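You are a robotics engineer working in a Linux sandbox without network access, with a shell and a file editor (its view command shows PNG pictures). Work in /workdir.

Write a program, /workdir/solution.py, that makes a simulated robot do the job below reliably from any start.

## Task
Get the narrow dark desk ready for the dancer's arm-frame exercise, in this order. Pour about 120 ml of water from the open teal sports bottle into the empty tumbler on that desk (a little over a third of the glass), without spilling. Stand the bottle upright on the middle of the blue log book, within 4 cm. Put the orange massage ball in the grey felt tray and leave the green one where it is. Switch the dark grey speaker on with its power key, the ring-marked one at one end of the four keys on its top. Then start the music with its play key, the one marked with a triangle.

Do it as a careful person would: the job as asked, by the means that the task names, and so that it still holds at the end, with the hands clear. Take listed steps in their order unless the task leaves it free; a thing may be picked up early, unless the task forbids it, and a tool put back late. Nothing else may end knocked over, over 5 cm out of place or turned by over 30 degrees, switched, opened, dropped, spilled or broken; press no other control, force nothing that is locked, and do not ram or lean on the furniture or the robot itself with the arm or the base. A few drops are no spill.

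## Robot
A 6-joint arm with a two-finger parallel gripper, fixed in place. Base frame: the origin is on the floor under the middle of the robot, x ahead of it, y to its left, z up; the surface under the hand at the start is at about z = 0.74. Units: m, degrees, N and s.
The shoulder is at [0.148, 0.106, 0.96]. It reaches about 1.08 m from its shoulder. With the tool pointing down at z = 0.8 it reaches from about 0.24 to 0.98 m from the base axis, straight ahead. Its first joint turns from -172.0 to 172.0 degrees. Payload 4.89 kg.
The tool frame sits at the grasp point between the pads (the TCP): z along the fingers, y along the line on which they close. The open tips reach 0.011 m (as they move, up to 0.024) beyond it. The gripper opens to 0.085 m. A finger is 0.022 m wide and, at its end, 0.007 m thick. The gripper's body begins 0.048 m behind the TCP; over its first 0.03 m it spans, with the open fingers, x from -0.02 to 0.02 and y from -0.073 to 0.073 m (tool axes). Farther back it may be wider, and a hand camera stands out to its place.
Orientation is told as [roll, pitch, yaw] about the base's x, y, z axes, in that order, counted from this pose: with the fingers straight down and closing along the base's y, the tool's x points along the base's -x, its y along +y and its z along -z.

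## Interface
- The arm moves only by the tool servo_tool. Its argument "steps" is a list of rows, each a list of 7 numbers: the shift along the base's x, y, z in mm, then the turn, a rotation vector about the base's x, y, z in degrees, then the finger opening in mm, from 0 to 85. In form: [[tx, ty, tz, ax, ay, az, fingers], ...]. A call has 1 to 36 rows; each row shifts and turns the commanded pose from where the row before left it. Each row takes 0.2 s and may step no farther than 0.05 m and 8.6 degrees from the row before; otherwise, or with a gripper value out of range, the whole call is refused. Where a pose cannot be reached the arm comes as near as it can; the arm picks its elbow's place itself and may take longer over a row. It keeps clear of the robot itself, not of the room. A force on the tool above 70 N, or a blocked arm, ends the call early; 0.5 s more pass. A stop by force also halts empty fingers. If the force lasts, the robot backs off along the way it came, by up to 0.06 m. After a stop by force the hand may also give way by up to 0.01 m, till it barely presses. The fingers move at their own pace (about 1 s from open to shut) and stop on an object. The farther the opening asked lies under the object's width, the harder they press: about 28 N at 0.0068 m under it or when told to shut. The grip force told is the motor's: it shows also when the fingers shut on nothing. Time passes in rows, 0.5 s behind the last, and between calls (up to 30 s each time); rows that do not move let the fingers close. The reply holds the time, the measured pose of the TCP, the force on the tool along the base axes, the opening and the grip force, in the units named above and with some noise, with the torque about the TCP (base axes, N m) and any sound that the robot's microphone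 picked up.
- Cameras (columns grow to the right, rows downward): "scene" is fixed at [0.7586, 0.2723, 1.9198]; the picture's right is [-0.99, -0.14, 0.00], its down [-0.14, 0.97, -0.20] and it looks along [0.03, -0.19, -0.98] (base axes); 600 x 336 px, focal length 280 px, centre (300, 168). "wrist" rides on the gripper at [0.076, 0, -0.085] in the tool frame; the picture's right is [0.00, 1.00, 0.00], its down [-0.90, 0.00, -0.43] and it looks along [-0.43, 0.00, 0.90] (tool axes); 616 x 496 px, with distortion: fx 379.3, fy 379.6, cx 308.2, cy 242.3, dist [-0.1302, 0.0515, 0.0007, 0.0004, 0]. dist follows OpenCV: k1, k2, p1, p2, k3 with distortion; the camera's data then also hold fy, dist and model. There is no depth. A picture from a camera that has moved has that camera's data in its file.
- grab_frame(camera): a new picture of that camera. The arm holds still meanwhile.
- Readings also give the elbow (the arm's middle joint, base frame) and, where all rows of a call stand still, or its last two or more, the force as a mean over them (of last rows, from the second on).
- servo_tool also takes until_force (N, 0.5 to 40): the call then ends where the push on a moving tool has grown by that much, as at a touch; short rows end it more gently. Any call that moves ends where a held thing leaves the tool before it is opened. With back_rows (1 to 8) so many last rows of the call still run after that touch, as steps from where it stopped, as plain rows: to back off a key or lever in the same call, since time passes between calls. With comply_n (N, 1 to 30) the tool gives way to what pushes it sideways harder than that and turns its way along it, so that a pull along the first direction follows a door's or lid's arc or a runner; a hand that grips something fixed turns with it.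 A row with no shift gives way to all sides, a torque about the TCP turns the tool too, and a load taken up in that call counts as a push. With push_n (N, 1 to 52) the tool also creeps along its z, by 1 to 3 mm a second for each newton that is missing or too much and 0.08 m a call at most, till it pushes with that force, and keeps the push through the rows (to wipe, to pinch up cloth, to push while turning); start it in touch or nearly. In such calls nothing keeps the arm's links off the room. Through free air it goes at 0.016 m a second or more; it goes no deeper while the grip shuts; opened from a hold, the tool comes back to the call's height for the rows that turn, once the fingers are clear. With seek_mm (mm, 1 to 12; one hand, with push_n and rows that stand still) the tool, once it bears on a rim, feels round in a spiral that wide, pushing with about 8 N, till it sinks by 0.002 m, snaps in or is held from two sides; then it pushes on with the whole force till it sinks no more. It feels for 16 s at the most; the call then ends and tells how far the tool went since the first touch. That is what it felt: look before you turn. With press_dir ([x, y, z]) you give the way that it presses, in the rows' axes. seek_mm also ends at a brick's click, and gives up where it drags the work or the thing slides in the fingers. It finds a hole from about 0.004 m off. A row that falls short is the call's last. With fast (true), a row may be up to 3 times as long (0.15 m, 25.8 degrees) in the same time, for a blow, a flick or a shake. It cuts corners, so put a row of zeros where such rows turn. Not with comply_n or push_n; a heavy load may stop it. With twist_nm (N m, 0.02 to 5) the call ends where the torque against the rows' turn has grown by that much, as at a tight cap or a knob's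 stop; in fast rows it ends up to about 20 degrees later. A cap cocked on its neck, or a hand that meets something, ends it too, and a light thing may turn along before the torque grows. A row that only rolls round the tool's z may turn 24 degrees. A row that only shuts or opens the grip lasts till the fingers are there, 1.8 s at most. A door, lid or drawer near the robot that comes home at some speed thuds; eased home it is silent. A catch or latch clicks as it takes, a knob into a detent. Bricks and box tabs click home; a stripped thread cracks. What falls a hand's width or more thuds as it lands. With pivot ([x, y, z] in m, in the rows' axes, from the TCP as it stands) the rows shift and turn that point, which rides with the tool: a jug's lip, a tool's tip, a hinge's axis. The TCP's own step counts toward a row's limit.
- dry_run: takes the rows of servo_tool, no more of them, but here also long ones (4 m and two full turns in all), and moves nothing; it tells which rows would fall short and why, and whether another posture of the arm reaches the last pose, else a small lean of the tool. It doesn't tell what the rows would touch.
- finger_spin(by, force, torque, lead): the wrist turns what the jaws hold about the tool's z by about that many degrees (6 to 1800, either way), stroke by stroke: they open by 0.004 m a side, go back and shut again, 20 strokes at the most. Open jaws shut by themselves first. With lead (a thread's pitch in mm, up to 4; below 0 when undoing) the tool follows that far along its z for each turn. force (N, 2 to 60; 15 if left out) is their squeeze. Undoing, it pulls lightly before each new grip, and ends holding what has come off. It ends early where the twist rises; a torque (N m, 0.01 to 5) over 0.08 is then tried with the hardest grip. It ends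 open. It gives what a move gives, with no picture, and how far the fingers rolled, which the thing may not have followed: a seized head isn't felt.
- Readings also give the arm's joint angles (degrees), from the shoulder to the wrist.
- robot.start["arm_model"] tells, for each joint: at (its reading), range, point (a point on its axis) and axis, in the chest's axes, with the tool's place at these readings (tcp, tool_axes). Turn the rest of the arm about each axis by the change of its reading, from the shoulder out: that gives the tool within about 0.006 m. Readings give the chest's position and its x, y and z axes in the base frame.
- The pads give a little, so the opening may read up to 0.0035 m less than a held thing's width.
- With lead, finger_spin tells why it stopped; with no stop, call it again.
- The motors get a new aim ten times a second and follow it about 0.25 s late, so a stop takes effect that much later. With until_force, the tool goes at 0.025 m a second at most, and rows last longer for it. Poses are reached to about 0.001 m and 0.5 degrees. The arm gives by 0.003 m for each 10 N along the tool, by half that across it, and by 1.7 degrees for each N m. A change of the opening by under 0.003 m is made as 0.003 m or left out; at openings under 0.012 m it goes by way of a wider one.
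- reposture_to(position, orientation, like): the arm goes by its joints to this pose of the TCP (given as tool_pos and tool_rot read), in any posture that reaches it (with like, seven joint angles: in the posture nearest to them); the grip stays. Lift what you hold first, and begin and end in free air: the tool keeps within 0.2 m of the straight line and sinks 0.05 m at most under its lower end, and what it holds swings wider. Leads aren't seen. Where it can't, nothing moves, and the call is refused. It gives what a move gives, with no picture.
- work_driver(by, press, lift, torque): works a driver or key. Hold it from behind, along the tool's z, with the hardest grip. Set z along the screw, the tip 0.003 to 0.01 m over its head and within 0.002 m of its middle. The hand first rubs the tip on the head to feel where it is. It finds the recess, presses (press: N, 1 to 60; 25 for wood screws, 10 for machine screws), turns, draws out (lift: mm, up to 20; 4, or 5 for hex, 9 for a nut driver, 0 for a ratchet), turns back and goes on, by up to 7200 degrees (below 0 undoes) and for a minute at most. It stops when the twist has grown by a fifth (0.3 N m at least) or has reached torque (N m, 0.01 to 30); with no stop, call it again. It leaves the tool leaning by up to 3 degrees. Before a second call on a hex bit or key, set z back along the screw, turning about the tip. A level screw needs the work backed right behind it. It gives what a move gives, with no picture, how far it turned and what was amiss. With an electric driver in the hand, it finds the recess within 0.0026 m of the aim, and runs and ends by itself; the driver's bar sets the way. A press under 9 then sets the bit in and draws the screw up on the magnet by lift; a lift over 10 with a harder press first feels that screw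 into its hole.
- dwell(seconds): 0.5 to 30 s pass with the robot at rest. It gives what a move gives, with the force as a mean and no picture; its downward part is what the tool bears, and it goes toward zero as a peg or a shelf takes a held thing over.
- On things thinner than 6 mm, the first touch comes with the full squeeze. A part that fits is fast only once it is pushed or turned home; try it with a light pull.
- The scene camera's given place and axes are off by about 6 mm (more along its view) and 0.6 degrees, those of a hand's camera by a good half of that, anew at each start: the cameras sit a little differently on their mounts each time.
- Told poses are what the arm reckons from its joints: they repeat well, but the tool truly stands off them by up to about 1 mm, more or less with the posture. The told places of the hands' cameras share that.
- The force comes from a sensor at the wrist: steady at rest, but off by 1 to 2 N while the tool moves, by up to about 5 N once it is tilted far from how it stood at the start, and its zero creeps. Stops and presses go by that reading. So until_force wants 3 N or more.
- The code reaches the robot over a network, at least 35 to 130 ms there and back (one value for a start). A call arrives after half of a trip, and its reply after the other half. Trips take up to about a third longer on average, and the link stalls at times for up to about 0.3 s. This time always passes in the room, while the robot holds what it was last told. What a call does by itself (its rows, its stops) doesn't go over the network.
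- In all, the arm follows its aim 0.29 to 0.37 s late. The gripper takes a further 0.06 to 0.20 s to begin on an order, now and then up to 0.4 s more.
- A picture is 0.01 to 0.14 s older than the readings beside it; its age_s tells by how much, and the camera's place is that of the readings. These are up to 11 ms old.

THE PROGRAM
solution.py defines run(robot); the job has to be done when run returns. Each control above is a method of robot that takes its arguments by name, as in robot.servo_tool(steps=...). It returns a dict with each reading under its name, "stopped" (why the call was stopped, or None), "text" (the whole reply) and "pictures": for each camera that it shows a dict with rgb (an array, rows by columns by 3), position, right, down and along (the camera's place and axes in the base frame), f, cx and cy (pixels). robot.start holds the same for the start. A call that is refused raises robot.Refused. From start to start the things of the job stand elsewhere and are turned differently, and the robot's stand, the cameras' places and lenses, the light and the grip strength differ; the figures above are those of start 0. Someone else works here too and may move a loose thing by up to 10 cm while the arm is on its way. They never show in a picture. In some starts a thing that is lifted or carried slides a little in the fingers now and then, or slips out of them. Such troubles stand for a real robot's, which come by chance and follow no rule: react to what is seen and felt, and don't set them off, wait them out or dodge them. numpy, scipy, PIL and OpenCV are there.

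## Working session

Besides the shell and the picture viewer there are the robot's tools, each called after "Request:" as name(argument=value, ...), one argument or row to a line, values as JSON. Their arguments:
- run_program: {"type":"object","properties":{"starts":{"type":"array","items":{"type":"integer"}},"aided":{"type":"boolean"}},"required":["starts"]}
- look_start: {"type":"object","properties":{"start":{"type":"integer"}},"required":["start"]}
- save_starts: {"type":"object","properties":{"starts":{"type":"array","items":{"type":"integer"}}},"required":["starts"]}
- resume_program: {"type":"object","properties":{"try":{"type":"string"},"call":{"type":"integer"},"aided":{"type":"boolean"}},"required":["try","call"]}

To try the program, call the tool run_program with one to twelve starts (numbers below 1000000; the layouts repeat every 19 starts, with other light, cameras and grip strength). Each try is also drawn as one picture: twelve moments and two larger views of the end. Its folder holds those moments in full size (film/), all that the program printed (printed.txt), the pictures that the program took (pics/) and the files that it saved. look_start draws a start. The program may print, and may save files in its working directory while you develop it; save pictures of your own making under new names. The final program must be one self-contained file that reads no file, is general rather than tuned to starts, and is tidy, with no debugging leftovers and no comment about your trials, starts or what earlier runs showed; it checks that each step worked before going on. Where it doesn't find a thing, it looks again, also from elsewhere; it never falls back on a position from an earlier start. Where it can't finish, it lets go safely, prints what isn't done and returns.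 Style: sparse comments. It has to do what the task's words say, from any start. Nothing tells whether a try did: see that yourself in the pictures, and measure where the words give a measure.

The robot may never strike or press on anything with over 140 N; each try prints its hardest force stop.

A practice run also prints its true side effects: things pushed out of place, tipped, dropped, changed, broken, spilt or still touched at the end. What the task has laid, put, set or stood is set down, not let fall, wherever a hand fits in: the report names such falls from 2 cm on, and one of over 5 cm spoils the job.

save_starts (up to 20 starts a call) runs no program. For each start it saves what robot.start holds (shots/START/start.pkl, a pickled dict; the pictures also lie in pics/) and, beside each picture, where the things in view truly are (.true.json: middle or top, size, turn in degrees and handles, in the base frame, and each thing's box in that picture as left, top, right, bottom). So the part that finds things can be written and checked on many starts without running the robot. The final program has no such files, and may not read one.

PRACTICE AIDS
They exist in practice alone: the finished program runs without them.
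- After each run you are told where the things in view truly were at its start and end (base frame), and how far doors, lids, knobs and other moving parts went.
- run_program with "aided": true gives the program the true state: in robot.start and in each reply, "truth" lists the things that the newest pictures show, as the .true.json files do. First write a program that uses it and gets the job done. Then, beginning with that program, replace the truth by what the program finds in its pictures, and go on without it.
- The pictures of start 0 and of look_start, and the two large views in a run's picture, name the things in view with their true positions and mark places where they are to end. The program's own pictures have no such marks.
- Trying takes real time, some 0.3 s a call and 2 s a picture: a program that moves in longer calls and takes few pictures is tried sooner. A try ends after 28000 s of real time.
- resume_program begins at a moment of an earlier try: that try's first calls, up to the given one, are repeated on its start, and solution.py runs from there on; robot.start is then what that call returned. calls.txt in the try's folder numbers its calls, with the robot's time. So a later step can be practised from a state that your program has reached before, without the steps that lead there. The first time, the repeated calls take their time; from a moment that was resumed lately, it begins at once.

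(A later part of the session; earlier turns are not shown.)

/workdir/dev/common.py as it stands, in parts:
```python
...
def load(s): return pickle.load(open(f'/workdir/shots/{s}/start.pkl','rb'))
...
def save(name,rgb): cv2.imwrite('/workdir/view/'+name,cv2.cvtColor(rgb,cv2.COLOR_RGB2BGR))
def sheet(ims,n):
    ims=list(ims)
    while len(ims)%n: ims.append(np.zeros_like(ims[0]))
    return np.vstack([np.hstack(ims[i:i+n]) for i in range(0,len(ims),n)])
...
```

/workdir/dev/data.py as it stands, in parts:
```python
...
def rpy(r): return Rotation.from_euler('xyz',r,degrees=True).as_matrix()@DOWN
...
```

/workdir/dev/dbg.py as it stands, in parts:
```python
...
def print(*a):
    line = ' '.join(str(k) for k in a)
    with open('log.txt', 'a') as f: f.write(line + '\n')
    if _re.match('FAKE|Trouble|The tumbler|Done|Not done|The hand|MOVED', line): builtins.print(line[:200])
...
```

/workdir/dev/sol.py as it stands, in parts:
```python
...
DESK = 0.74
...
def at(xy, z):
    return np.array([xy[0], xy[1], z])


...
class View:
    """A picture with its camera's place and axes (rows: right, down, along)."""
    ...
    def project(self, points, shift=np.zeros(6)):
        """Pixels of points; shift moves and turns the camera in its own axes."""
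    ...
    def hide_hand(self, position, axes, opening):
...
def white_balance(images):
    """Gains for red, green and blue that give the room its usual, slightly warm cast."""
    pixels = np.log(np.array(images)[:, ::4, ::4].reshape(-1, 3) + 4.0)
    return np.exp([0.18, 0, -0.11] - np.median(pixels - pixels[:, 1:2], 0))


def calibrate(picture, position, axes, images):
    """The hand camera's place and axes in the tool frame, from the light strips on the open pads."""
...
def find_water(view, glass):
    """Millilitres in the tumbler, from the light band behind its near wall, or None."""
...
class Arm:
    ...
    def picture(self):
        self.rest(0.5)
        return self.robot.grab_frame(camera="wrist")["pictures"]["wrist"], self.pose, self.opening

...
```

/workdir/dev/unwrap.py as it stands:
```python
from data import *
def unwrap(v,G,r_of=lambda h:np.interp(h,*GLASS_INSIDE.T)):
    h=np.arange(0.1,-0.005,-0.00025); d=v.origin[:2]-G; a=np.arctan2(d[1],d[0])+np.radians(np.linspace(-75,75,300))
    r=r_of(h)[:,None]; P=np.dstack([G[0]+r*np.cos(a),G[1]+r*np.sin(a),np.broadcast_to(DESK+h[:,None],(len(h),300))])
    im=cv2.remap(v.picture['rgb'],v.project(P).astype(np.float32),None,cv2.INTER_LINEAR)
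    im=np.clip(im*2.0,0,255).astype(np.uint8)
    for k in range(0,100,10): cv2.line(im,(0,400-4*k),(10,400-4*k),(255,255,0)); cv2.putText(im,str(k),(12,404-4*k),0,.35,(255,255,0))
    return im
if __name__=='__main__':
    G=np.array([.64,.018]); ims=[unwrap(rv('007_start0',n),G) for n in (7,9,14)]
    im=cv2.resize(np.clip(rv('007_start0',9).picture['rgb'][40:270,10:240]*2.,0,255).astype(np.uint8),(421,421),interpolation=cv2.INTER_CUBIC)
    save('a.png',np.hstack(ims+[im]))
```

Request:
run_program(
  starts=[2000,2001,2002,2003,2004,2005,2006,2007,2008,2009],
)

```text
start 2000: the program ran to its end; ended at 464 s after 304 calls; force stops 0; side effects: none; picture: runs/015_start2000/film.png
truly, at the start (base frame, m): sports bottle middle [0.505, 0.303, 0.844], turned 122.0 degrees; tumbler middle [0.541, 0.155, 0.786], turned 175.0 degrees; practice log book middle [0.821, 0.342, 0.746], turned 166.0 degrees; massage ball middle [0.636, -0.087, 0.771], turned -14.0 degrees; felt tray middle [0.69, 0.118, 0.755], turned -107.0 degrees; sports bottle cap middle [0.6, 0.38, 0.748], turned 180.0 degrees
truly, at the end (base frame, m): sports bottle middle [0.819, 0.343, 0.856], turned 150.0 degrees; tumbler middle [0.541, 0.155, 0.786], turned 175.0 degrees; practice log book middle [0.821, 0.342, 0.746], turned 166.0 degrees; massage ball middle [0.688, 0.12, 0.776], turned 16.0 degrees; felt tray middle [0.69, 0.118, 0.755], turned -107.0 degrees; speaker power key middle [0.847, -0.257, 0.859], slid to -0.0 (shut 0.0, open 0.002); speaker play key middle [0.82, -0.291, 0.859], slid to -0.0 (shut 0.0, open 0.002); speaker volume down key middle [0.793, -0.326, 0.859], slid to -0.0 (shut 0.0, open 0.002); speaker volume up key middle [0.766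, -0.361, 0.859], slid to -0.0 (shut 0.0, open 0.002); portable speaker middle [0.796, -0.301, 0.799], turned -128.0 degrees; massage ball middle [0.528, -0.33, 0.771], turned 180.0 degrees
truly, parts that move: speaker play key slides from 0 (shut) to 2 (open) mm: -0 at the start, -0 to 1.4 on the way, -0 at the end; speaker power key slides from 0 (shut) to 2 (open) mm: -0 at the start, -0 to 1.3 on the way, -0 at the end; desk drawer slides from 0 (shut) to 300 (open) mm: 0 at the start, 0 to 0 on the way, 0 at the end; speaker volume up key slides from 0 (shut) to 2 (open) mm: -0 at the start, -0 to -0 on the way, -0 at the end; speaker volume down key slides from 0 (shut) to 2 (open) mm: -0 at the start, -0 to -0 on the way, -0 at the end
Trouble: the bottle does not sit right in the fingers
Trouble: the bottle has slid down in the fingers
The tumbler holds 118 ml.
Done.

start 2001: the program ran to its end; ended at 420 s after 282 calls; force stops 0; side effects: none; picture: runs/015_start2001/film.png
truly, at the start (base frame, m): sports bottle middle [0.581, 0.239, 0.844], turned -60.0 degrees; tumbler middle [0.72, 0.262, 0.786], turned 106.0 degrees; practice log book middle [0.823, 0.466, 0.746], turned -141.0 degrees; massage ball middle [0.535, -0.09, 0.771], turned -79.0 degrees; felt tray middle [0.765, 0.075, 0.755], turned -156.0 degrees; massage ball middle [0.57, -0.2, 0.771], turned 180.0 degrees
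truly, at the end (base frame, m): sports bottle middle [0.824, 0.469, 0.856], turned -46.0 degrees; tumbler middle [0.72, 0.262, 0.786], turned 106.0 degrees; practice log book middle [0.823, 0.466, 0.746], turned -141.0 degrees; massage ball middle [0.764, 0.075, 0.776], turned -39.0 degrees; felt tray middle [0.765, 0.075, 0.755], turned -156.0 degrees; speaker power key middle [0.847, -0.206, 0.859], slid to -0.0 (shut 0.0, open 0.002); speaker play key middle [0.82, -0.241, 0.859], slid to -0.0 (shut 0.0, open 0.002); speaker volume down key middle [0.793, -0.276, 0.859], slid to -0.0 (shut 0.0, open 0.002); speaker volume up key middle [0.766, -0.31, 0.859], slid to -0.0 (shut 0.0, open 0.002); portable speaker middle [0.796, -0.251, 0.799], turned -128.0 degrees; massage ball middle [0.57, -0.2, 0.771], turned 180.0 degrees
truly, parts that move: speaker power key slides from 0 (shut) to 2 (open) mm: -0 at the start, -0 to 1.3 on the way, -0 at the end; speaker play key slides from 0 (shut) to 2 (open) mm: -0 at the start, -0 to 1.3 on the way, -0 at the end; desk drawer slides from 0 (shut) to 300 (open) mm: 0 at the start, 0 to 0 on the way, 0 at the end; speaker volume down key slides from 0 (shut) to 2 (open) mm: -0 at the start, -0 to -0 on the way, -0 at the end; speaker volume up key slides from 0 (shut) to 2 (open) mm: -0 at the start, -0 to -0 on the way, -0 at the end
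Trouble: the bottle has slid down in the fingers
Trouble: it found no way there; nothing moved
The tumbler holds 122 ml.
Done.

start 2002: the program ran to its end; ended at 338 s after 218 calls; force stops 0; side effects: none; picture: runs/015_start2002/film.png
truly, at the start (base frame, m): sports bottle middle [0.726, 0.384, 0.844], turned -26.0 degrees; tumbler middle [0.69, -0.034, 0.786], turned 159.0 degrees; practice log book middle [0.796, 0.201, 0.746], turned -163.0 degrees; massage ball middle [0.541, -0.024, 0.771], turned -136.0 degrees; felt tray middle [0.842, -0.008, 0.755], turned -173.0 degrees; speaker power key middle [0.847, -0.257, 0.859], slid to -0.0 (shut 0.0, open 0.002); sports bottle cap middle [0.6, 0.38, 0.748], turned 180.0 degrees
truly, at the end (base frame, m): sports bottle middle [0.797, 0.203, 0.856], turned -41.0 degrees; tumbler middle [0.69, -0.034, 0.786], turned 159.0 degrees; practice log book middle [0.796, 0.201, 0.746], turned -163.0 degrees; massage ball middle [0.839, -0.008, 0.776], turned -136.0 degrees; felt tray middle [0.842, -0.008, 0.755], turned -173.0 degrees; speaker power key middle [0.847, -0.257, 0.859], slid to -0.0 (shut 0.0, open 0.002); speaker play key middle [0.82, -0.291, 0.859], slid to -0.0 (shut 0.0, open 0.002); speaker volume down key middle [0.793, -0.326, 0.859], slid to -0.0 (shut 0.0, open 0.002); speaker volume up key middle [0.766, -0.361, 0.859], slid to -0.0 (shut 0.0, open 0.002); portable speaker middle [0.796, -0.301, 0.799], turned -128.0 degrees; massage ball middle [0.626, -0.33, 0.771], turned 180.0 degrees
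truly, parts that move: speaker power key slides from 0 (shut) to 2 (open) mm: -0 at the start, -0 to 1.3 on the way, -0 at the end; speaker play key slides from 0 (shut) to 2 (open) mm: -0 at the start, -0 to 1.5 on the way, -0 at the end; desk drawer slides from 0 (shut) to 300 (open) mm: 0 at the start, 0 to 0 on the way, 0 at the end; speaker volume down key slides from 0 (shut) to 2 (open) mm: -0 at the start, -0 to -0 on the way, -0 at the end; speaker volume up key slides from 0 (shut) to 2 (open) mm: -0 at the start, -0 to -0 on the way, -0 at the end
The tumbler holds 110 ml.
Done.

start 2003: the program ran to its end; ended at 314 s after 211 calls; force stops 0; side effects: none; picture: runs/015_start2003/film.png
truly, at the start (base frame, m): sports bottle middle [0.498, 0.285, 0.844], turned -99.0 degrees; tumbler middle [0.739, 0.198, 0.786], turned 35.0 degrees; practice log book middle [0.76, 0.407, 0.746], turned 27.0 degrees; massage ball middle [0.461, 0.107, 0.771], turned -107.0 degrees; felt tray middle [0.763, -0.017, 0.755], turned 84.0 degrees; speaker power key middle [0.797, -0.257, 0.859], slid to -0.0 (shut 0.0, open 0.002); speaker play key middle [0.77, -0.291, 0.859], slid to -0.0 (shut 0.0, open 0.002); massage ball middle [0.52, -0.209, 0.771], turned 180.0 degrees; speaker volume down key middle [0.743, -0.326, 0.859], slid to -0.0 (shut 0.0, open 0.002); speaker volume up key middle [0.716, -0.361, 0.859], slid to -0.0 (shut 0.0, open 0.002); portable speaker middle [0.746, -0.301, 0.799], turned -128.0 degrees
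truly, at the end (base frame, m): sports bottle middle [0.76, 0.406, 0.856], turned -70.0 degrees; tumbler middle [0.739, 0.198, 0.786], turned 35.0 degrees; practice log book middle [0.76, 0.407, 0.746], turned 27.0 degrees; massage ball middle [0.759, -0.017, 0.776], turned -116.0 degrees; felt tray middle [0.763, -0.017, 0.755], turned 84.0 degrees; speaker power key middle [0.797, -0.257, 0.859], slid to -0.0 (shut 0.0, open 0.002); speaker play key middle [0.77, -0.291, 0.859], slid to -0.0 (shut 0.0, open 0.002); speaker volume down key middle [0.743, -0.326, 0.859], slid to -0.0 (shut 0.0, open 0.002); speaker volume up key middle [0.716, -0.361, 0.859], slid to -0.0 (shut 0.0, open 0.002); portable speaker middle [0.746, -0.301, 0.799], turned -128.0 degrees; massage ball middle [0.52, -0.209, 0.771], turned 180.0 degrees
truly, parts that move: speaker power key slides from 0 (shut) to 2 (open) mm: -0 at the start, -0 to 1.2 on the way, -0 at the end; speaker play key slides from 0 (shut) to 2 (open) mm: -0 at the start, -0 to 1.3 on the way, -0 at the end; speaker volume down key slides from 0 (shut) to 2 (open) mm: -0 at the start, -0 to -0 on the way, -0 at the end; speaker volume up key slides from 0 (shut) to 2 (open) mm: -0 at the start, -0 to -0 on the way, -0 at the end; desk drawer slides from 0 (shut) to 300 (open) mm: 0 at the start, 0 to 0 on the way, 0 at the end
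The tumbler holds 112 ml.
Done.

start 2004: the program ran to its end; ended at 323 s after 217 calls; force stops 0; side effects: none; picture: runs/015_start2004/film.png
truly, at the start (base frame, m): sports bottle middle [0.688, 0.186, 0.844], turned -35.0 degrees; tumbler middle [0.611, -0.012, 0.786], turned 73.0 degrees; practice log book middle [0.884, 0.17, 0.746], turned 180.0 degrees; massage ball middle [0.548, -0.389, 0.771], turned 54.0 degrees; felt tray middle [0.855, -0.044, 0.755], turned -114.0 degrees; speaker power key middle [0.897, -0.306, 0.859], slid to -0.0 (shut 0.0, open 0.002); speaker play key middle [0.87, -0.341, 0.859], slid to -0.0 (shut 0.0, open 0.002)
truly, at the end (base frame, m): sports bottle middle [0.882, 0.17, 0.856], turned -35.0 degrees; tumbler middle [0.611, -0.012, 0.786], turned 73.0 degrees; practice log book middle [0.884, 0.17, 0.746], turned 180.0 degrees; massage ball middle [0.853, -0.042, 0.776], turned 94.0 degrees; felt tray middle [0.855, -0.044, 0.755], turned -114.0 degrees; speaker power key middle [0.897, -0.306, 0.859], slid to -0.0 (shut 0.0, open 0.002); speaker play key middle [0.87, -0.341, 0.859], slid to -0.0 (shut 0.0, open 0.002); speaker volume down key middle [0.843, -0.376, 0.859], slid to -0.0 (shut 0.0, open 0.002); speaker volume up key middle [0.816, -0.41, 0.859], slid to -0.0 (shut 0.0, open 0.002); portable speaker middle [0.846, -0.351, 0.799], turned -128.0 degrees; massage ball middle [0.664, -0.38, 0.771], turned 180.0 degrees
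truly, parts that move: speaker power key slides from 0 (shut) to 2 (open) mm: -0 at the start, -0 to 1.2 on the way, -0 at the end; speaker play key slides from 0 (shut) to 2 (open) mm: -0 at the start, -0 to 1.3 on the way, -0 at the end; desk drawer slides from 0 (shut) to 300 (open) mm: 0 at the start, 0 to 0 on the way, 0 at the end; speaker volume up key slides from 0 (shut) to 2 (open) mm: -0 at the start, -0 to -0 on the way, -0 at the end; speaker volume down key slides from 0 (shut) to 2 (open) mm: -0 at the start, -0 to -0 on the way, -0 at the end
The tumbler holds 121 ml.
Done.

start 2005: the program ran to its end; ended at 307 s after 211 calls; force stops 0; side effects: none; picture: runs/015_start2005/film.png
truly, at the start (base frame, m): sports bottle middle [0.503, 0.157, 0.844], turned 83.0 degrees; tumbler middle [0.656, 0.105, 0.786], turned -95.0 degrees; practice log book middle [0.765, 0.495, 0.746], turned 124.0 degrees; massage ball middle [0.56, -0.12, 0.771], turned -2.0 degrees; felt tray middle [0.836, 0.045, 0.755], turned 74.0 degrees; speaker play key middle [0.82, -0.291, 0.859], slid to -0.0 (shut 0.0, open 0.002); massage ball middle [0.57, -0.237, 0.771], turned 180.0 degrees
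truly, at the end (base frame, m): sports bottle middle [0.763, 0.495, 0.856], turned 142.0 degrees; tumbler middle [0.656, 0.105, 0.786], turned -95.0 degrees; practice log book middle [0.765, 0.495, 0.746], turned 124.0 degrees; massage ball middle [0.833, 0.046, 0.776], turned 38.0 degrees; felt tray middle [0.836, 0.045, 0.755], turned 74.0 degrees; speaker power key middle [0.847, -0.256, 0.859], slid to -0.0 (shut 0.0, open 0.002); speaker play key middle [0.82, -0.291, 0.859], slid to -0.0 (shut 0.0, open 0.002); speaker volume down key middle [0.793, -0.326, 0.859], slid to -0.0 (shut 0.0, open 0.002); speaker volume up key middle [0.766, -0.36, 0.859], slid to -0.0 (shut 0.0, open 0.002); portable speaker middle [0.796, -0.301, 0.799], turned -128.0 degrees; massage ball middle [0.57, -0.237, 0.771], turned 180.0 degrees
truly, parts that move: speaker play key slides from 0 (shut) to 2 (open) mm: -0 at the start, -0 to 1.3 on the way, -0 at the end; speaker power key slides from 0 (shut) to 2 (open) mm: -0 at the start, -0 to 1.3 on the way, -0 at the end; desk drawer slides from 0 (shut) to 300 (open) mm: 0 at the start, 0 to 0 on the way, 0 at the end; speaker volume down key slides from 0 (shut) to 2 (open) mm: -0 at the start, -0 to -0 on the way, -0 at the end; speaker volume up key slides from 0 (shut) to 2 (open) mm: -0 at the start, -0 to -0 on the way, -0 at the end
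The tumbler holds 124 ml.
Done.

start 2006: the program ran to its end; ended at 324 s after 223 calls; force stops 0; side effects: none; picture: runs/015_start2006/film.png
truly, at the start (base frame, m): sports bottle middle [0.57, 0.311, 0.844], turned 99.0 degrees; tumbler middle [0.571, 0.126, 0.786], turned -111.0 degrees; practice log book middle [0.833, 0.324, 0.746], turned 94.0 degrees; massage ball middle [0.631, -0.004, 0.771], turned 89.0 degrees; felt tray middle [0.774, 0.033, 0.755], turned 90.0 degrees; speaker power key middle [0.847, -0.206, 0.859], slid to -0.0 (shut 0.0, open 0.002); speaker play key middle [0.82, -0.241, 0.859], slid to -0.0 (shut 0.0, open 0.002); massage ball middle [0.57, -0.201, 0.771], turned 180.0 degrees
truly, at the end (base frame, m): sports bottle middle [0.832, 0.322, 0.856], turned 90.0 degrees; tumbler middle [0.571, 0.126, 0.786], turned -110.0 degrees; practice log book middle [0.833, 0.324, 0.746], turned 94.0 degrees; massage ball middle [0.771, 0.034, 0.776], turned 89.0 degrees; felt tray middle [0.774, 0.033, 0.755], turned 90.0 degrees; speaker power key middle [0.847, -0.206, 0.859], slid to -0.0 (shut 0.0, open 0.002); speaker play key middle [0.82, -0.241, 0.859], slid to -0.0 (shut 0.0, open 0.002); speaker volume down key middle [0.793, -0.276, 0.859], slid to -0.0 (shut 0.0, open 0.002); speaker volume up key middle [0.766, -0.31, 0.859], slid to -0.0 (shut 0.0, open 0.002); portable speaker middle [0.796, -0.251, 0.799], turned -128.0 degrees; massage ball middle [0.57, -0.201, 0.771], turned 180.0 degrees
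truly, parts that move: speaker power key slides from 0 (shut) to 2 (open) mm: -0 at the start, -0 to 1.2 on the way, -0 at the end; speaker play key slides from 0 (shut) to 2 (open) mm: -0 at the start, -0 to 1.3 on the way, -0 at the end; desk drawer slides from 0 (shut) to 300 (open) mm: 0 at the start, 0 to 0 on the way, 0 at the end; speaker volume down key slides from 0 (shut) to 2 (open) mm: -0 at the start, -0 to -0 on the way, -0 at the end; speaker volume up key slides from 0 (shut) to 2 (open) mm: -0 at the start, -0 to -0 on the way, -0 at the end
The tumbler holds 128 ml.
Done.

start 2007: the program ran to its end; ended at 335 s after 224 calls; force stops 0; side effects: none; picture: runs/015_start2007/film.png
truly, at the start (base frame, m): sports bottle middle [0.541, 0.469, 0.844], turned -81.0 degrees; tumbler middle [0.625, 0.046, 0.786], turned -3.0 degrees; practice log book middle [0.68, 0.404, 0.746], turned 97.0 degrees; massage ball middle [0.555, -0.179, 0.771], turned 53.0 degrees; felt tray middle [0.788, 0.058, 0.755], turned 75.0 degrees; speaker play key middle [0.77, -0.291, 0.859], slid to -0.0 (shut 0.0, open 0.002)
truly, at the end (base frame, m): sports bottle middle [0.678, 0.402, 0.856], turned -96.0 degrees; tumbler middle [0.625, 0.046, 0.786], turned -3.0 degrees; practice log book middle [0.68, 0.404, 0.746], turned 97.0 degrees; massage ball middle [0.786, 0.059, 0.776], turned 113.0 degrees; felt tray middle [0.788, 0.058, 0.755], turned 75.0 degrees; speaker power key middle [0.797, -0.256, 0.859], slid to -0.0 (shut 0.0, open 0.002); speaker play key middle [0.77, -0.291, 0.859], slid to -0.0 (shut 0.0, open 0.002); speaker volume down key middle [0.743, -0.326, 0.859], slid to -0.0 (shut 0.0, open 0.002); speaker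 volume up key middle [0.716, -0.36, 0.859], slid to -0.0 (shut 0.0, open 0.002); portable speaker middle [0.746, -0.301, 0.799], turned -128.0 degrees; massage ball middle [0.52, -0.291, 0.771], turned 180.0 degrees
truly, parts that move: speaker play key slides from 0 (shut) to 2 (open) mm: -0 at the start, -0 to 1.3 on the way, -0 at the end; speaker power key slides from 0 (shut) to 2 (open) mm: -0 at the start, -0 to 1.3 on the way, -0 at the end; speaker volume up key slides from 0 (shut) to 2 (open) mm: -0 at the start, -0 to -0 on the way, -0 at the end; speaker volume down key slides from 0 (shut) to 2 (open) mm: -0 at the start, -0 to -0 on the way, -0 at the end
The tumbler holds 112 ml.
Done.

start 2008: the program ran to its end; ended at 333 s after 229 calls; force stops 0; side effects: none; picture: runs/015_start2008/film.png
truly, at the start (base frame, m): sports bottle middle [0.803, 0.11, 0.844], turned 88.0 degrees; tumbler middle [0.605, 0.145, 0.786], turned -118.0 degrees; practice log book middle [0.859, 0.326, 0.746], turned -93.0 degrees; massage ball middle [0.671, -0.003, 0.771], turned 154.0 degrees; felt tray middle [0.869, -0.046, 0.755], turned 49.0 degrees; massage ball middle [0.62, -0.212, 0.771], turned 180.0 degrees
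truly, at the end (base frame, m): sports bottle middle [0.857, 0.326, 0.856], turned 96.0 degrees; tumbler middle [0.605, 0.145, 0.786], turned -118.0 degrees; practice log book middle [0.859, 0.326, 0.746], turned -93.0 degrees; massage ball middle [0.869, -0.046, 0.776], turned 154.0 degrees; felt tray middle [0.869, -0.046, 0.755], turned 49.0 degrees; speaker power key middle [0.897, -0.256, 0.859], slid to -0.0 (shut 0.0, open 0.002); speaker play key middle [0.87, -0.291, 0.859], slid to -0.0 (shut 0.0, open 0.002); speaker volume down key middle [0.843, -0.326, 0.859], slid to -0.0 (shut 0.0, open 0.002); speaker volume up key middle [0.816, -0.36, 0.859], slid to -0.0 (shut 0.0, open 0.002); portable speaker middle [0.846, -0.301, 0.799], turned -128.0 degrees; massage ball middle [0.62, -0.212, 0.771], turned 180.0 degrees
truly, parts that move: speaker power key slides from 0 (shut) to 2 (open) mm: -0 at the start, -0 to 1.4 on the way, -0 at the end; speaker play key slides from 0 (shut) to 2 (open) mm: -0 at the start, -0 to 1.4 on the way, -0 at the end; desk drawer slides from 0 (shut) to 300 (open) mm: 0 at the start, 0 to 0 on the way, 0 at the end; speaker volume down key slides from 0 (shut) to 2 (open) mm: -0 at the start, -0 to -0 on the way, -0 at the end; speaker volume up key slides from 0 (shut) to 2 (open) mm: -0 at the start, -0 to -0 on the way, -0 at the end
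The tumbler holds 111 ml.
Done.

start 2009: the program ran to its end; ended at 365 s after 250 calls; force stops 0; side effects: none; picture: runs/015_start2009/film.png
truly, at the start (base frame, m): sports bottle middle [0.567, 0.292, 0.844], turned 108.0 degrees; tumbler middle [0.59, 0.187, 0.786], turned -172.0 degrees; practice log book middle [0.832, 0.238, 0.746], turned 80.0 degrees; massage ball middle [0.578, 0.079, 0.771], turned 14.0 degrees; felt tray middle [0.815, 0.003, 0.755], turned -19.0 degrees; massage ball middle [0.62, -0.248, 0.771], turned 180.0 degrees
truly, at the end (base frame, m): sports bottle middle [0.831, 0.239, 0.856], turned 172.0 degrees; tumbler middle [0.59, 0.187, 0.786], turned -172.0 degrees; practice log book middle [0.832, 0.238, 0.746], turned 80.0 degrees; massage ball middle [0.812, 0.004, 0.776], turned -46.0 degrees; felt tray middle [0.815, 0.003, 0.755], turned -19.0 degrees; speaker power key middle [0.897, -0.256, 0.859], slid to -0.0 (shut 0.0, open 0.002); speaker play key middle [0.87, -0.291, 0.859], slid to -0.0 (shut 0.0, open 0.002); speaker volume down key middle [0.843, -0.326, 0.859], slid to -0.0 (shut 0.0, open 0.002); speaker volume up key middle [0.816, -0.36, 0.859], slid to -0.0 (shut 0.0, open 0.002); portable speaker middle [0.846, -0.301, 0.799], turned -128.0 degrees; massage ball middle [0.62, -0.248, 0.771], turned 180.0 degrees
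truly, parts that move: speaker power key slides from 0 (shut) to 2 (open) mm: -0 at the start, -0 to 1.3 on the way, -0 at the end; speaker play key slides from 0 (shut) to 2 (open) mm: -0 at the start, -0 to 1.3 on the way, -0 at the end; desk drawer slides from 0 (shut) to 300 (open) mm: 0 at the start, 0 to 0 on the way, 0 at the end; speaker volume down key slides from 0 (shut) to 2 (open) mm: -0 at the start, -0 to -0 on the way, -0 at the end; speaker volume up key slides from 0 (shut) to 2 (open) mm: -0 at the start, -0 to -0 on the way, -0 at the end
Trouble: the bottle has slid down in the fingers
The tumbler holds 126 ml.
Done.
```

```bash
cd /workdir; ls runs/015_start2001 runs/015_start2001/pics | head -30; grep -n -B3 -A3 -i "reposture" runs/015_start2001/calls.txt | cut -c1-260; cat dev/lv.py
```

```text
runs/015_start2001:
calls.txt
film
film.png
pics
printed.txt
solution.py

runs/015_start2001/pics:
000_scene.json
000_scene.png
000_wrist.json
000_wrist.png
003_wrist.json
003_wrist.png
007_wrist.json
007_wrist.png
011_wrist.json
011_wrist.png
018_wrist.json
018_wrist.png
031_wrist.json
031_wrist.png
034_wrist.json
034_wrist.png
040_wrist.json
040_wrist.png
043_wrist.json
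043_wrist.png
059_wrist.json
8-8 12.2 s dwell
9-9 12.3 s grab_frame
10-10 20.5 s servo_tool
11:11 24.4 s reposture_to
12-12 26.9 s servo_tool
13-13 28.0 s dwell
14-14 28.1 s grab_frame
--
42-42 62.9 s dwell
43-43 63.8 s servo_tool
44-44 66.1 s servo_tool
45:45 70.1 s reposture_to
46-46 72.9 s servo_tool
47-47 73.9 s dwell
48-48 74.0 s grab_frame
--
66-66 105.4 s dwell
67-67 105.5 s grab_frame
68-68 113.5 s servo_tool
69:69 117.5 s reposture_to
70-70 119.9 s servo_tool
71-71 121.0 s dwell
72-72 121.0 s grab_frame
--
226-226 337.5 s dwell
227-227 337.5 s grab_frame
228-228 342.0 s servo_tool
229:229 346.0 s reposture_to
230-230 348.5 s servo_tool
231-231 349.6 s dwell
232-232 349.7 s grab_frame
# usage: lv.py PATTERN [last]  -> crops + unwraps of every LEVEL view with water
import sys,re
from unwrap import *
ims=[]
for d in sorted(glob.glob(f'/workdir/runs/{sys.argv[1]}'),key=lambda d:int(d.split('start')[-1])):
    run=d.split('/')[-1]; ms=re.findall(r'LEVEL (\d+) \[(.*)\] (\S+)',open(d+'/log.txt').read())[1:]
    for n,g,w in (ms[-1:] if len(sys.argv)>2 else ms):
        v=rv(run,int(n)); G=np.array(g.split(),float); w=find_water(v,G)
        im=unwrap(v,G)[:,50:250].copy(); c=v.project(at(G,DESK+.046)).astype(int)
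        P=cv2.copyMakeBorder(v.picture['rgb'],100,100,100,100,0)[c[1]:c[1]+200,c[0]:c[0]+200]; P=np.clip(P*1.6,0,255).astype(np.uint8)
        for k in range(0,100,10): cv2.line(im,(0,400-4*k),(8,400-4*k),(255,255,0)); cv2.putText(im,str(k),(10,404-4*k),0,.35,(255,255,0))
        cv2.putText(P,f"{run.split('start')[1]} v{n}: {w and round(w)}",(3,15),0,.5,(255,255,0)); ims.append(np.vstack([P,im[120:]]))
save('a.png',sheet(ims,min(len(ims),6)))
```

View /workdir/runs/015_start2000/film.png

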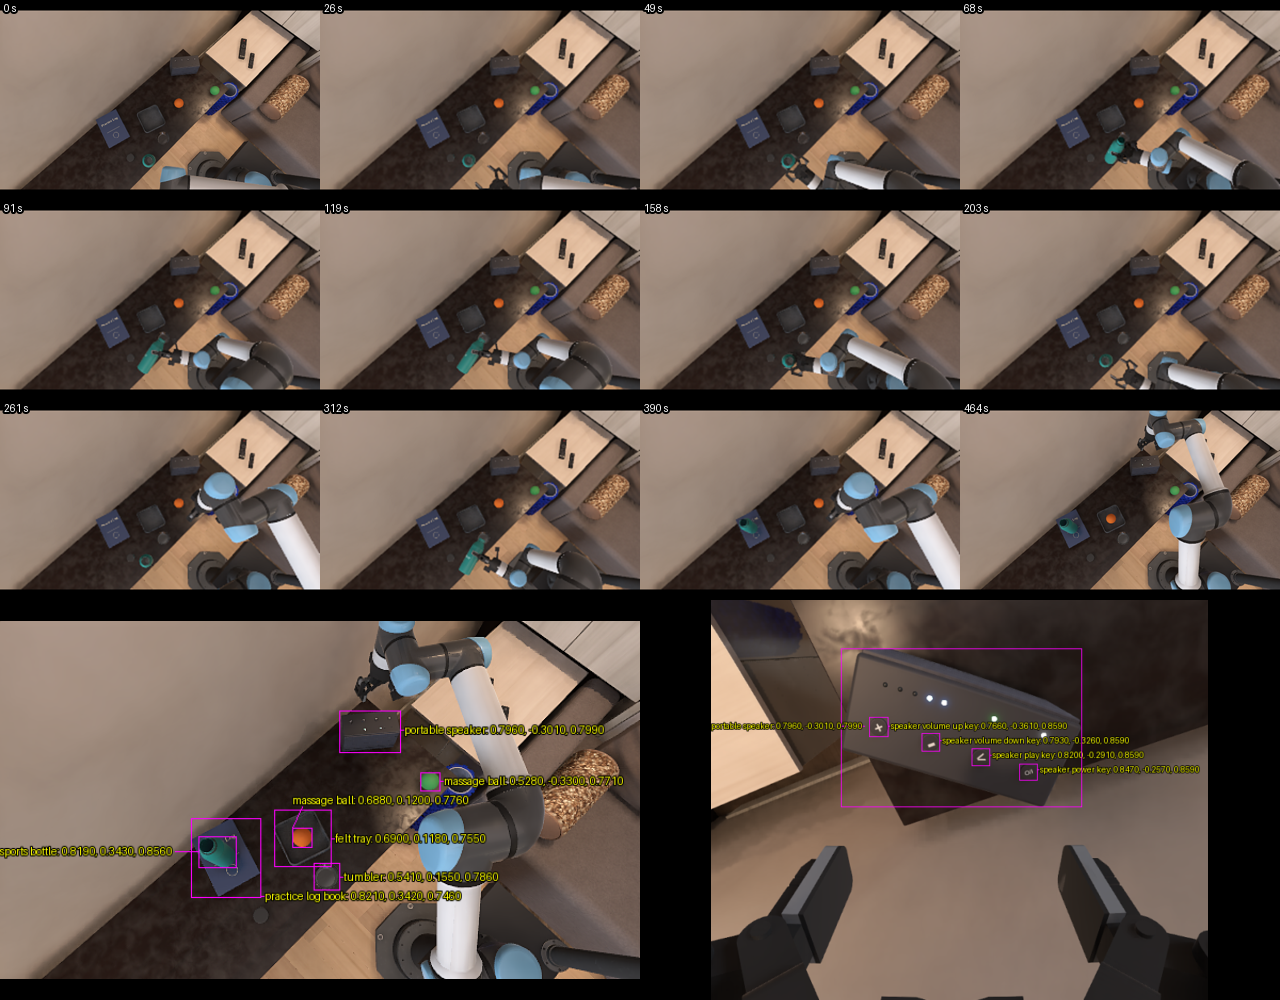

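```bash
cd /workdir; head -5 runs/015_start2001/calls.txt; sed -n 38,100p runs/015_start2001/calls.txt | tr '\n' ';'; echo; cat runs/015_start2001/pics/059_wrist.json; ls runs/015_start2001/pics | grep png | tr '\n' ' '; cat dev/unwrap.py; grep -l "no way there" runs/*/printed.txt runs/*/log.txt
```

```text
1 2.9 s servo_tool
2 4.0 s dwell
3 4.1 s grab_frame
4 7.0 s servo_tool
5 8.1 s dwell
38 56.8 s servo_tool;39 57.9 s dwell;40 60.8 s servo_tool;41 61.8 s servo_tool;42 62.9 s dwell;43 63.8 s servo_tool;44 66.1 s servo_tool;45 70.1 s reposture_to;46 72.9 s servo_tool;47 73.9 s dwell;48 74.0 s grab_frame;49 77.0 s servo_tool;50 78.0 s dwell;51 78.1 s grab_frame;52 81.1 s servo_tool;53 82.1 s dwell;54 82.2 s grab_frame;55 90.5 s servo_tool;56 91.5 s servo_tool;57 92.5 s dwell;58 93.5 s servo_tool;59 96.2 s servo_tool;60 97.3 s dwell;61 97.3 s grab_frame;62 100.3 s servo_tool;63 101.4 s dwell;64 101.4 s grab_frame;65 104.4 s servo_tool;66 105.4 s dwell;67 105.5 s grab_frame;68 113.5 s servo_tool;69 117.5 s reposture_to;70 119.9 s servo_tool;71 121.0 s dwell;72 121.0 s grab_frame;73 123.5 s servo_tool;74 124.4 s servo_tool;75 125.5 s dwell;76 126.4 s servo_tool;77 127.5 s dwell;78 128.4 s servo_tool;79 129.5 s dwell;80 130.4 s servo_tool;81 131.5 s dwell;82 132.6 s dwell;83 132.6 s grab_frame;84 135.0 s servo_tool;85 136.1 s dwell;86 136.1 s grab_frame;87 138.4 s servo_tool;88 139.5 s dwell;89 141.4 s servo_tool;90 142.5 s dwell;91 142.6 s grab_frame;92 143.6 s servo_tool;93 144.7 s dwell;94 145.6 s servo_tool;95 146.7 s dwell;96 147.6 s servo_tool;97 148.7 s dwell;98 149.6 s servo_tool;99 150.7 s dwell;100 155.7 s servo_tool;
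{"position": [0.4546, -0.2998, 1.3349], "right": [0.0017, 1.0, -0.0003], "down": [0.9019, -0.0014, 0.4321], "along": [0.4321, -0.001, -0.9019], "f": 379.3, "cx": 308.2, "cy": 242.3, "fy": 379.6, "dist": [-0.1302, 0.0515, 0.0007, 0.0004, 0], "model": "radial", "age_s": 0.032}000_scene.png 000_wrist.png 003_wrist.png 007_wrist.png 011_wrist.png 018_wrist.png 031_wrist.png 034_wrist.png 040_wrist.png 043_wrist.png 059_wrist.png 063_wrist.png 067_wrist.png 077_wrist.png 081_wrist.png 084_wrist.png 091_wrist.png 103_wrist.png 107_wrist.png 113_wrist.png 125_wrist.png 129_wrist.png 132_wrist.png 136_wrist.png 142_wrist.png 149_wrist.png 156_wrist.png 163_wrist.png 169_wrist.png 176_wrist.png 182_wrist.png 189_wrist.png 196_wrist.png 206_wrist.png 209_wrist.png 213_wrist.png 216_wrist.png 222_wrist.png 229_wrist.png 235_wrist.png 245_wrist.png 249_wrist.png 252_wrist.png 255_wrist.png 264_wrist.png 270_wrist.png 273_wrist.png 276_wrist.png 281_wrist.png 291_wrist.png 295_wrist.png 305_wrist.png 308_wrist.png 319_wrist.png from data import *
def unwrap(v,G,r_of=lambda h:np.interp(h,*GLASS_INSIDE.T)):
    h=np.arange(0.1,-0.005,-0.00025); d=v.origin[:2]-G; a=np.arctan2(d[1],d[0])+np.radians(np.linspace(-75,75,300))
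    r=r_of(h)[:,None]; P=np.dstack([G[0]+r*np.cos(a),G[1]+r*np.sin(a),np.broadcast_to(DESK+h[:,None],(len(h),300))])
    im=cv2.remap(v.picture['rgb'],v.project(P).astype(np.float32),None,cv2.INTER_LINEAR)
    im=np.clip(im*2.0,0,255).astype(np.uint8)
    for k in range(0,100,10): cv2.line(im,(0,400-4*k),(10,400-4*k),(255,255,0)); cv2.putText(im,str(k),(12,404-4*k),0,.35,(255,255,0))
    return im
if __name__=='__main__':
    G=np.array([.64,.018]); ims=[unwrap(rv('007_start0',n),G) for n in (7,9,14)]
    im=cv2.resize(np.clip(rv('007_start0',9).picture['rgb'][40:270,10:240]*2.,0,255).astype(np.uint8),(421,421),interpolation=cv2.INTER_CUBIC)
    save('a.png',np.hstack(ims+[im]))
runs/002_start0/printed.txt
runs/015_start2001/printed.txt
```

```bash
cd /workdir/dev; cat > clean_lv.py <<'E'
import sys,json,re
from unwrap import *
from PIL import Image
def pic(f):
    p=json.load(open(f[:-4]+'.json')); p['rgb']=np.array(Image.open(f).convert('RGB')); return p
p0=json.load(open('/workdir/start0/pics/000_wrist.json')); R0=rpy([-.1,0,0])
o0=(np.array(p0['position'])-[.5052,-.1978,1.1019])@R0; A0=np.array([p0['right'],p0['down'],p0['along']])@R0
def pose(p):
    R=np.array([p['right'],p['down'],p['along']]).T@A0; u,_,vt=np.linalg.svd(R); R=u@vt
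    return np.array(p['position'])-R@o0,R
ims=[]
for run,G in json.loads(sys.argv[1]).items():
    G=np.array(G); P=[pic(f) for f in sorted(glob.glob(f'/workdir/runs/{run}/pics/*wrist.png'))]
    (o,A),good=calibrate(P[0],*pose(P[0]),[p['rgb'] for p in P[:4]]); b=white_balance([p['rgb'] for p in P[1:4]])
    best=None
    for k,p in enumerate(P):
        t,R=pose(p); v=View(p,t+R@o,A@R.T,b); v.picture=p
        c=v.project(at(G,DESK+.046)); d=np.linalg.norm(v.origin-at(G,DESK+.045))
        if .28<d<.36 and abs(R[2,0])<.9 and abs(R[2,1])>.4 and 40<c[0]<580 and 40<c[1]<460 and (c[0]<200 or c[0]>420):
            v.hide_hand(t,R,.068); w=find_water(v,G)
            if w: best=(k,v,w)
    k,v,w=best; print(run,good,k,round(w))
    im=unwrap(v,G)[:,50:250].copy(); c=v.project(at(G,DESK+.046)).astype(int)
    C=cv2.copyMakeBorder(v.picture['rgb'],100,100,100,100,0)[c[1]:c[1]+200,c[0]:c[0]+200]; C=np.clip(C*1.6,0,255).astype(np.uint8)
    for k in range(0,100,10): cv2.line(im,(0,400-4*k),(8,400-4*k),(255,255,0)); cv2.putText(im,str(k),(10,404-4*k),0,.35,(255,255,0))
    cv2.putText(C,f"{run.split('start')[1]}: {round(w)}",(3,15),0,.5,(255,255,0)); ims.append(np.vstack([C,im[120:]]))
save('a.png',sheet(ims,min(len(ims),5)))
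E
python3 clean_lv.py '{"015_start2000":[0.541,0.155],"015_start2001":[0.72,0.262],"015_start2002":[0.69,-0.034],"015_start2003":[0.739,0.198],"015_start2004":[0.611,-0.012],"015_start2005":[0.656,0.105],"015_start2006":[0.571,0.126],"015_start2007":[0.625,0.046],"015_start2008":[0.605,0.145],"015_start2009":[0.59,0.187]}'; grep -n "def save" -A3 common.py
```

```text
015_start2000 True 43 118
015_start2001 True 39 122
015_start2002 True 27 111
015_start2003 True 26 113
015_start2004 True 27 122
015_start2005 True 26 124
015_start2006 True 28 129
015_start2007 True 28 112
015_start2008 True 29 112
015_start2009 True 33 127
9:def save(name,rgb): cv2.imwrite('/workdir/view/'+name,cv2.cvtColor(rgb,cv2.COLOR_RGB2BGR))
10-def sheet(ims,n):
11-    ims=list(ims)
12-    while len(ims)%n: ims.append(np.zeros_like(ims[0]))
```

View /workdir/view/a.png

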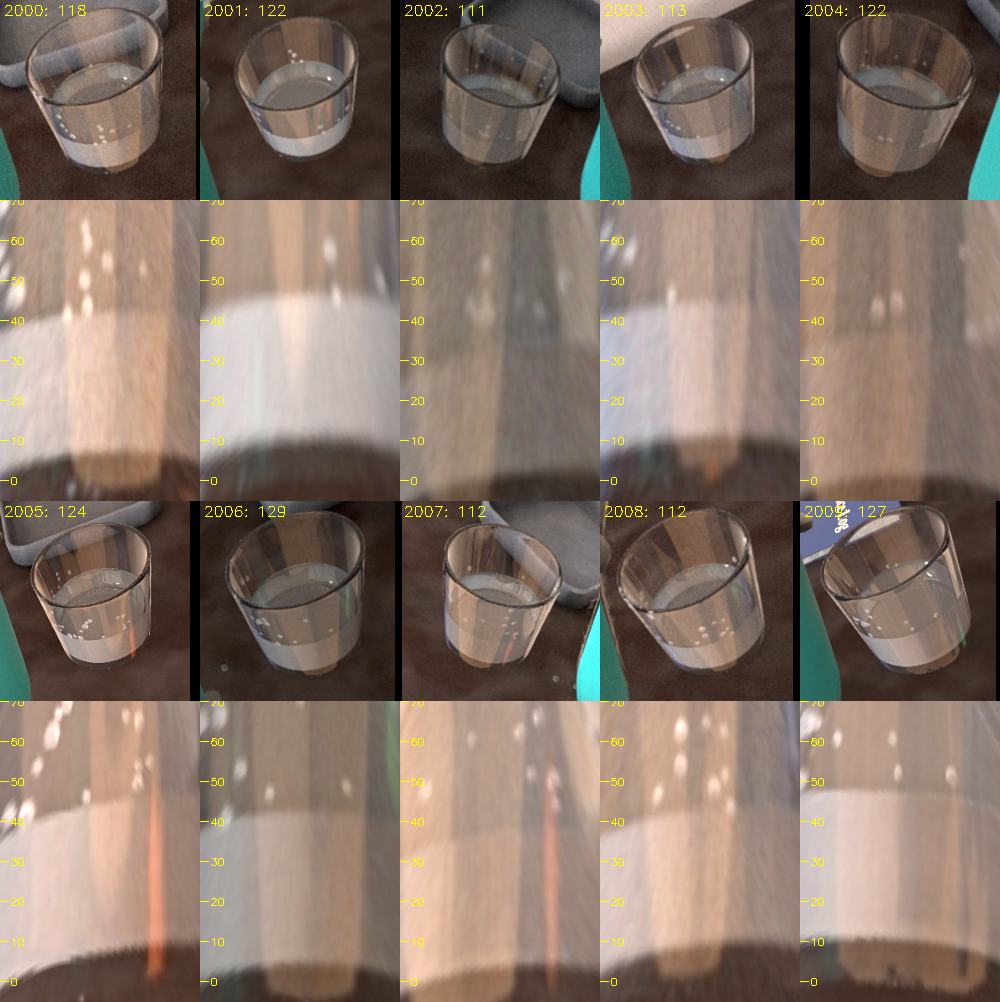

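```bash
cd /workdir/dev; python3 - <<'E'
from common import *
from PIL import Image
import glob
ims=[]
for d in sorted(glob.glob('/workdir/runs/015_start*')):
    im=np.array(Image.open(d+'/film.png').convert('RGB'))[600:1000]
    im=cv2.resize(im,None,fx=.62,fy=.62,interpolation=cv2.INTER_AREA); cv2.putText(im,d[-4:],(3,15),0,.5,(255,255,255)); ims.append(im)
save('b.png',sheet(ims,2))
E
```

```text
(no output)
```

View /workdir/view/b.png

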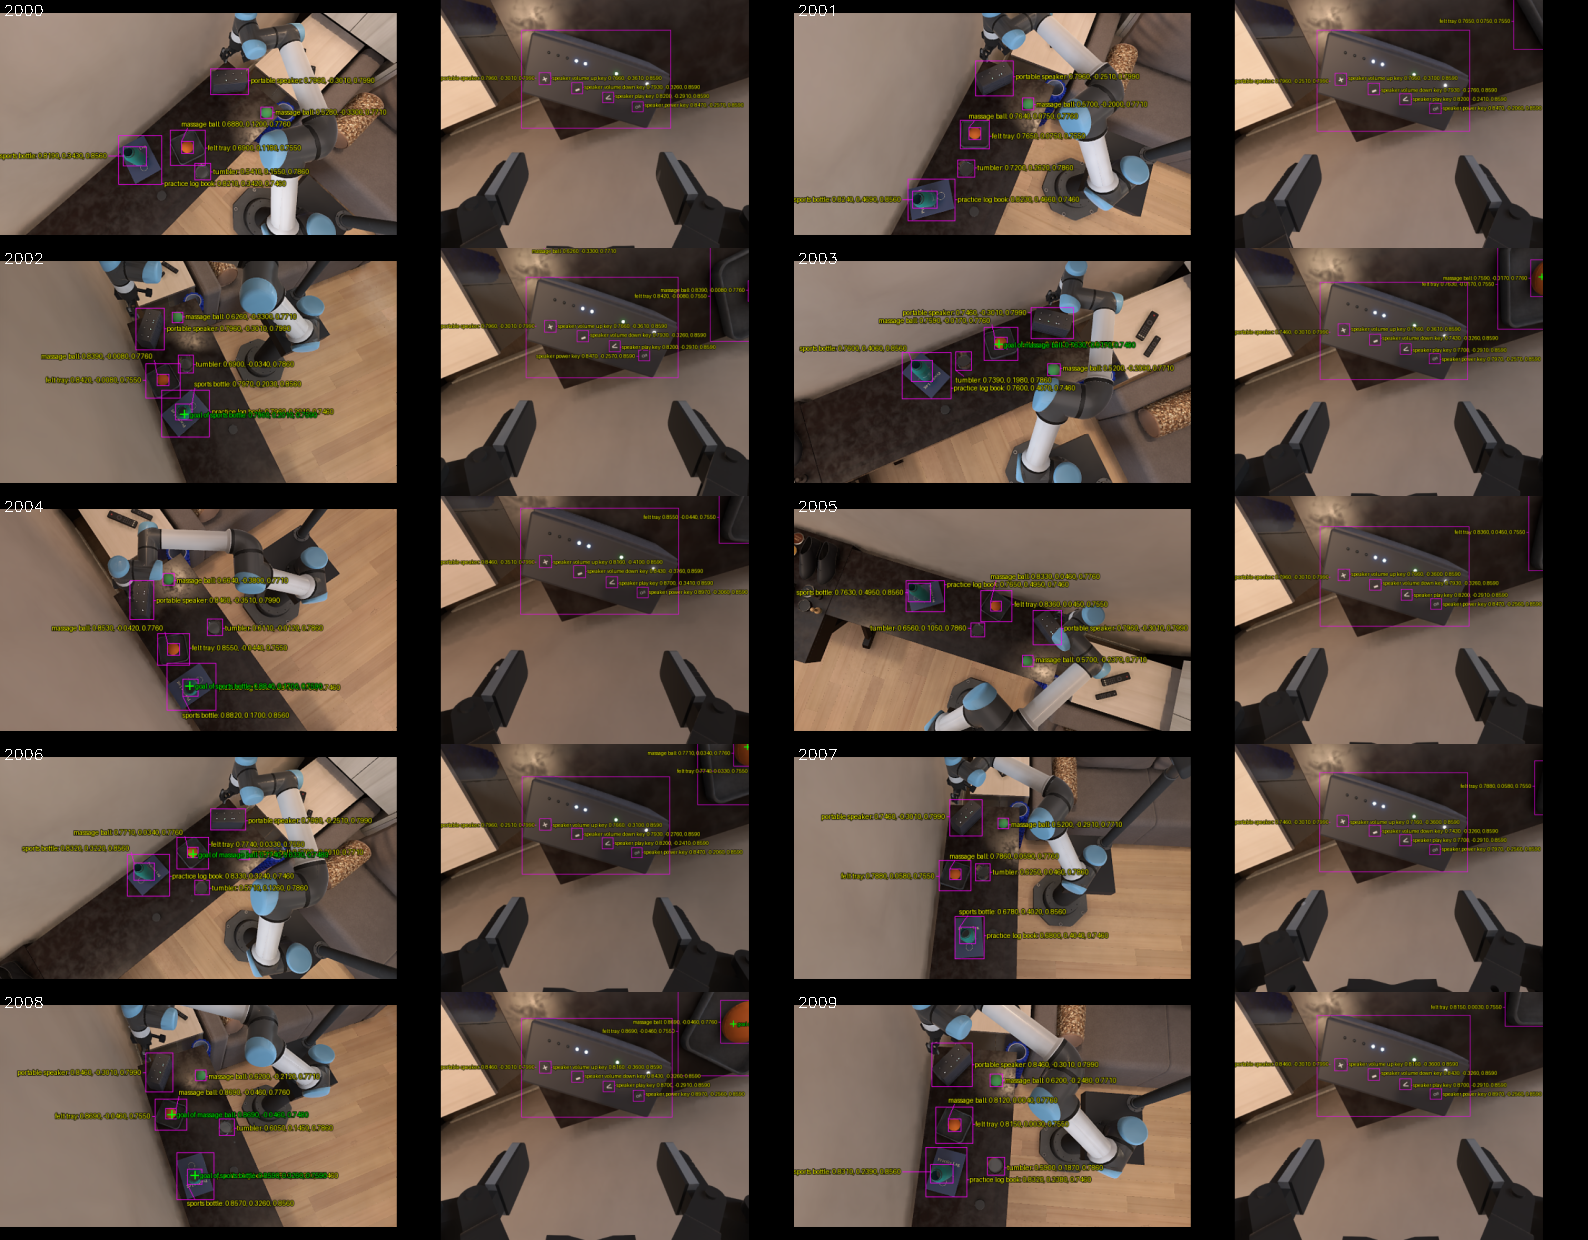

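```bash
cd /workdir/dev; python3 - <<'E'
from common import *
from PIL import Image
import glob
ims=[]
for s,ks in ((2006,(7,9,18,28)),(2007,(7,9,18,28))):
    fs=sorted(glob.glob(f'/workdir/runs/015_start{s}/pics/*wrist.png'))
    for k in (ks[0],ks[2],ks[3]):
        im=np.clip(np.array(Image.open(fs[k]).convert('RGB'))*1.5,0,255).astype(np.uint8); cv2.putText(im,f'{s} {k}',(3,15),0,.5,(255,255,0)); ims.append(im)
save('b.png',sheet(ims,3))
E
```

```text
(no output)
```

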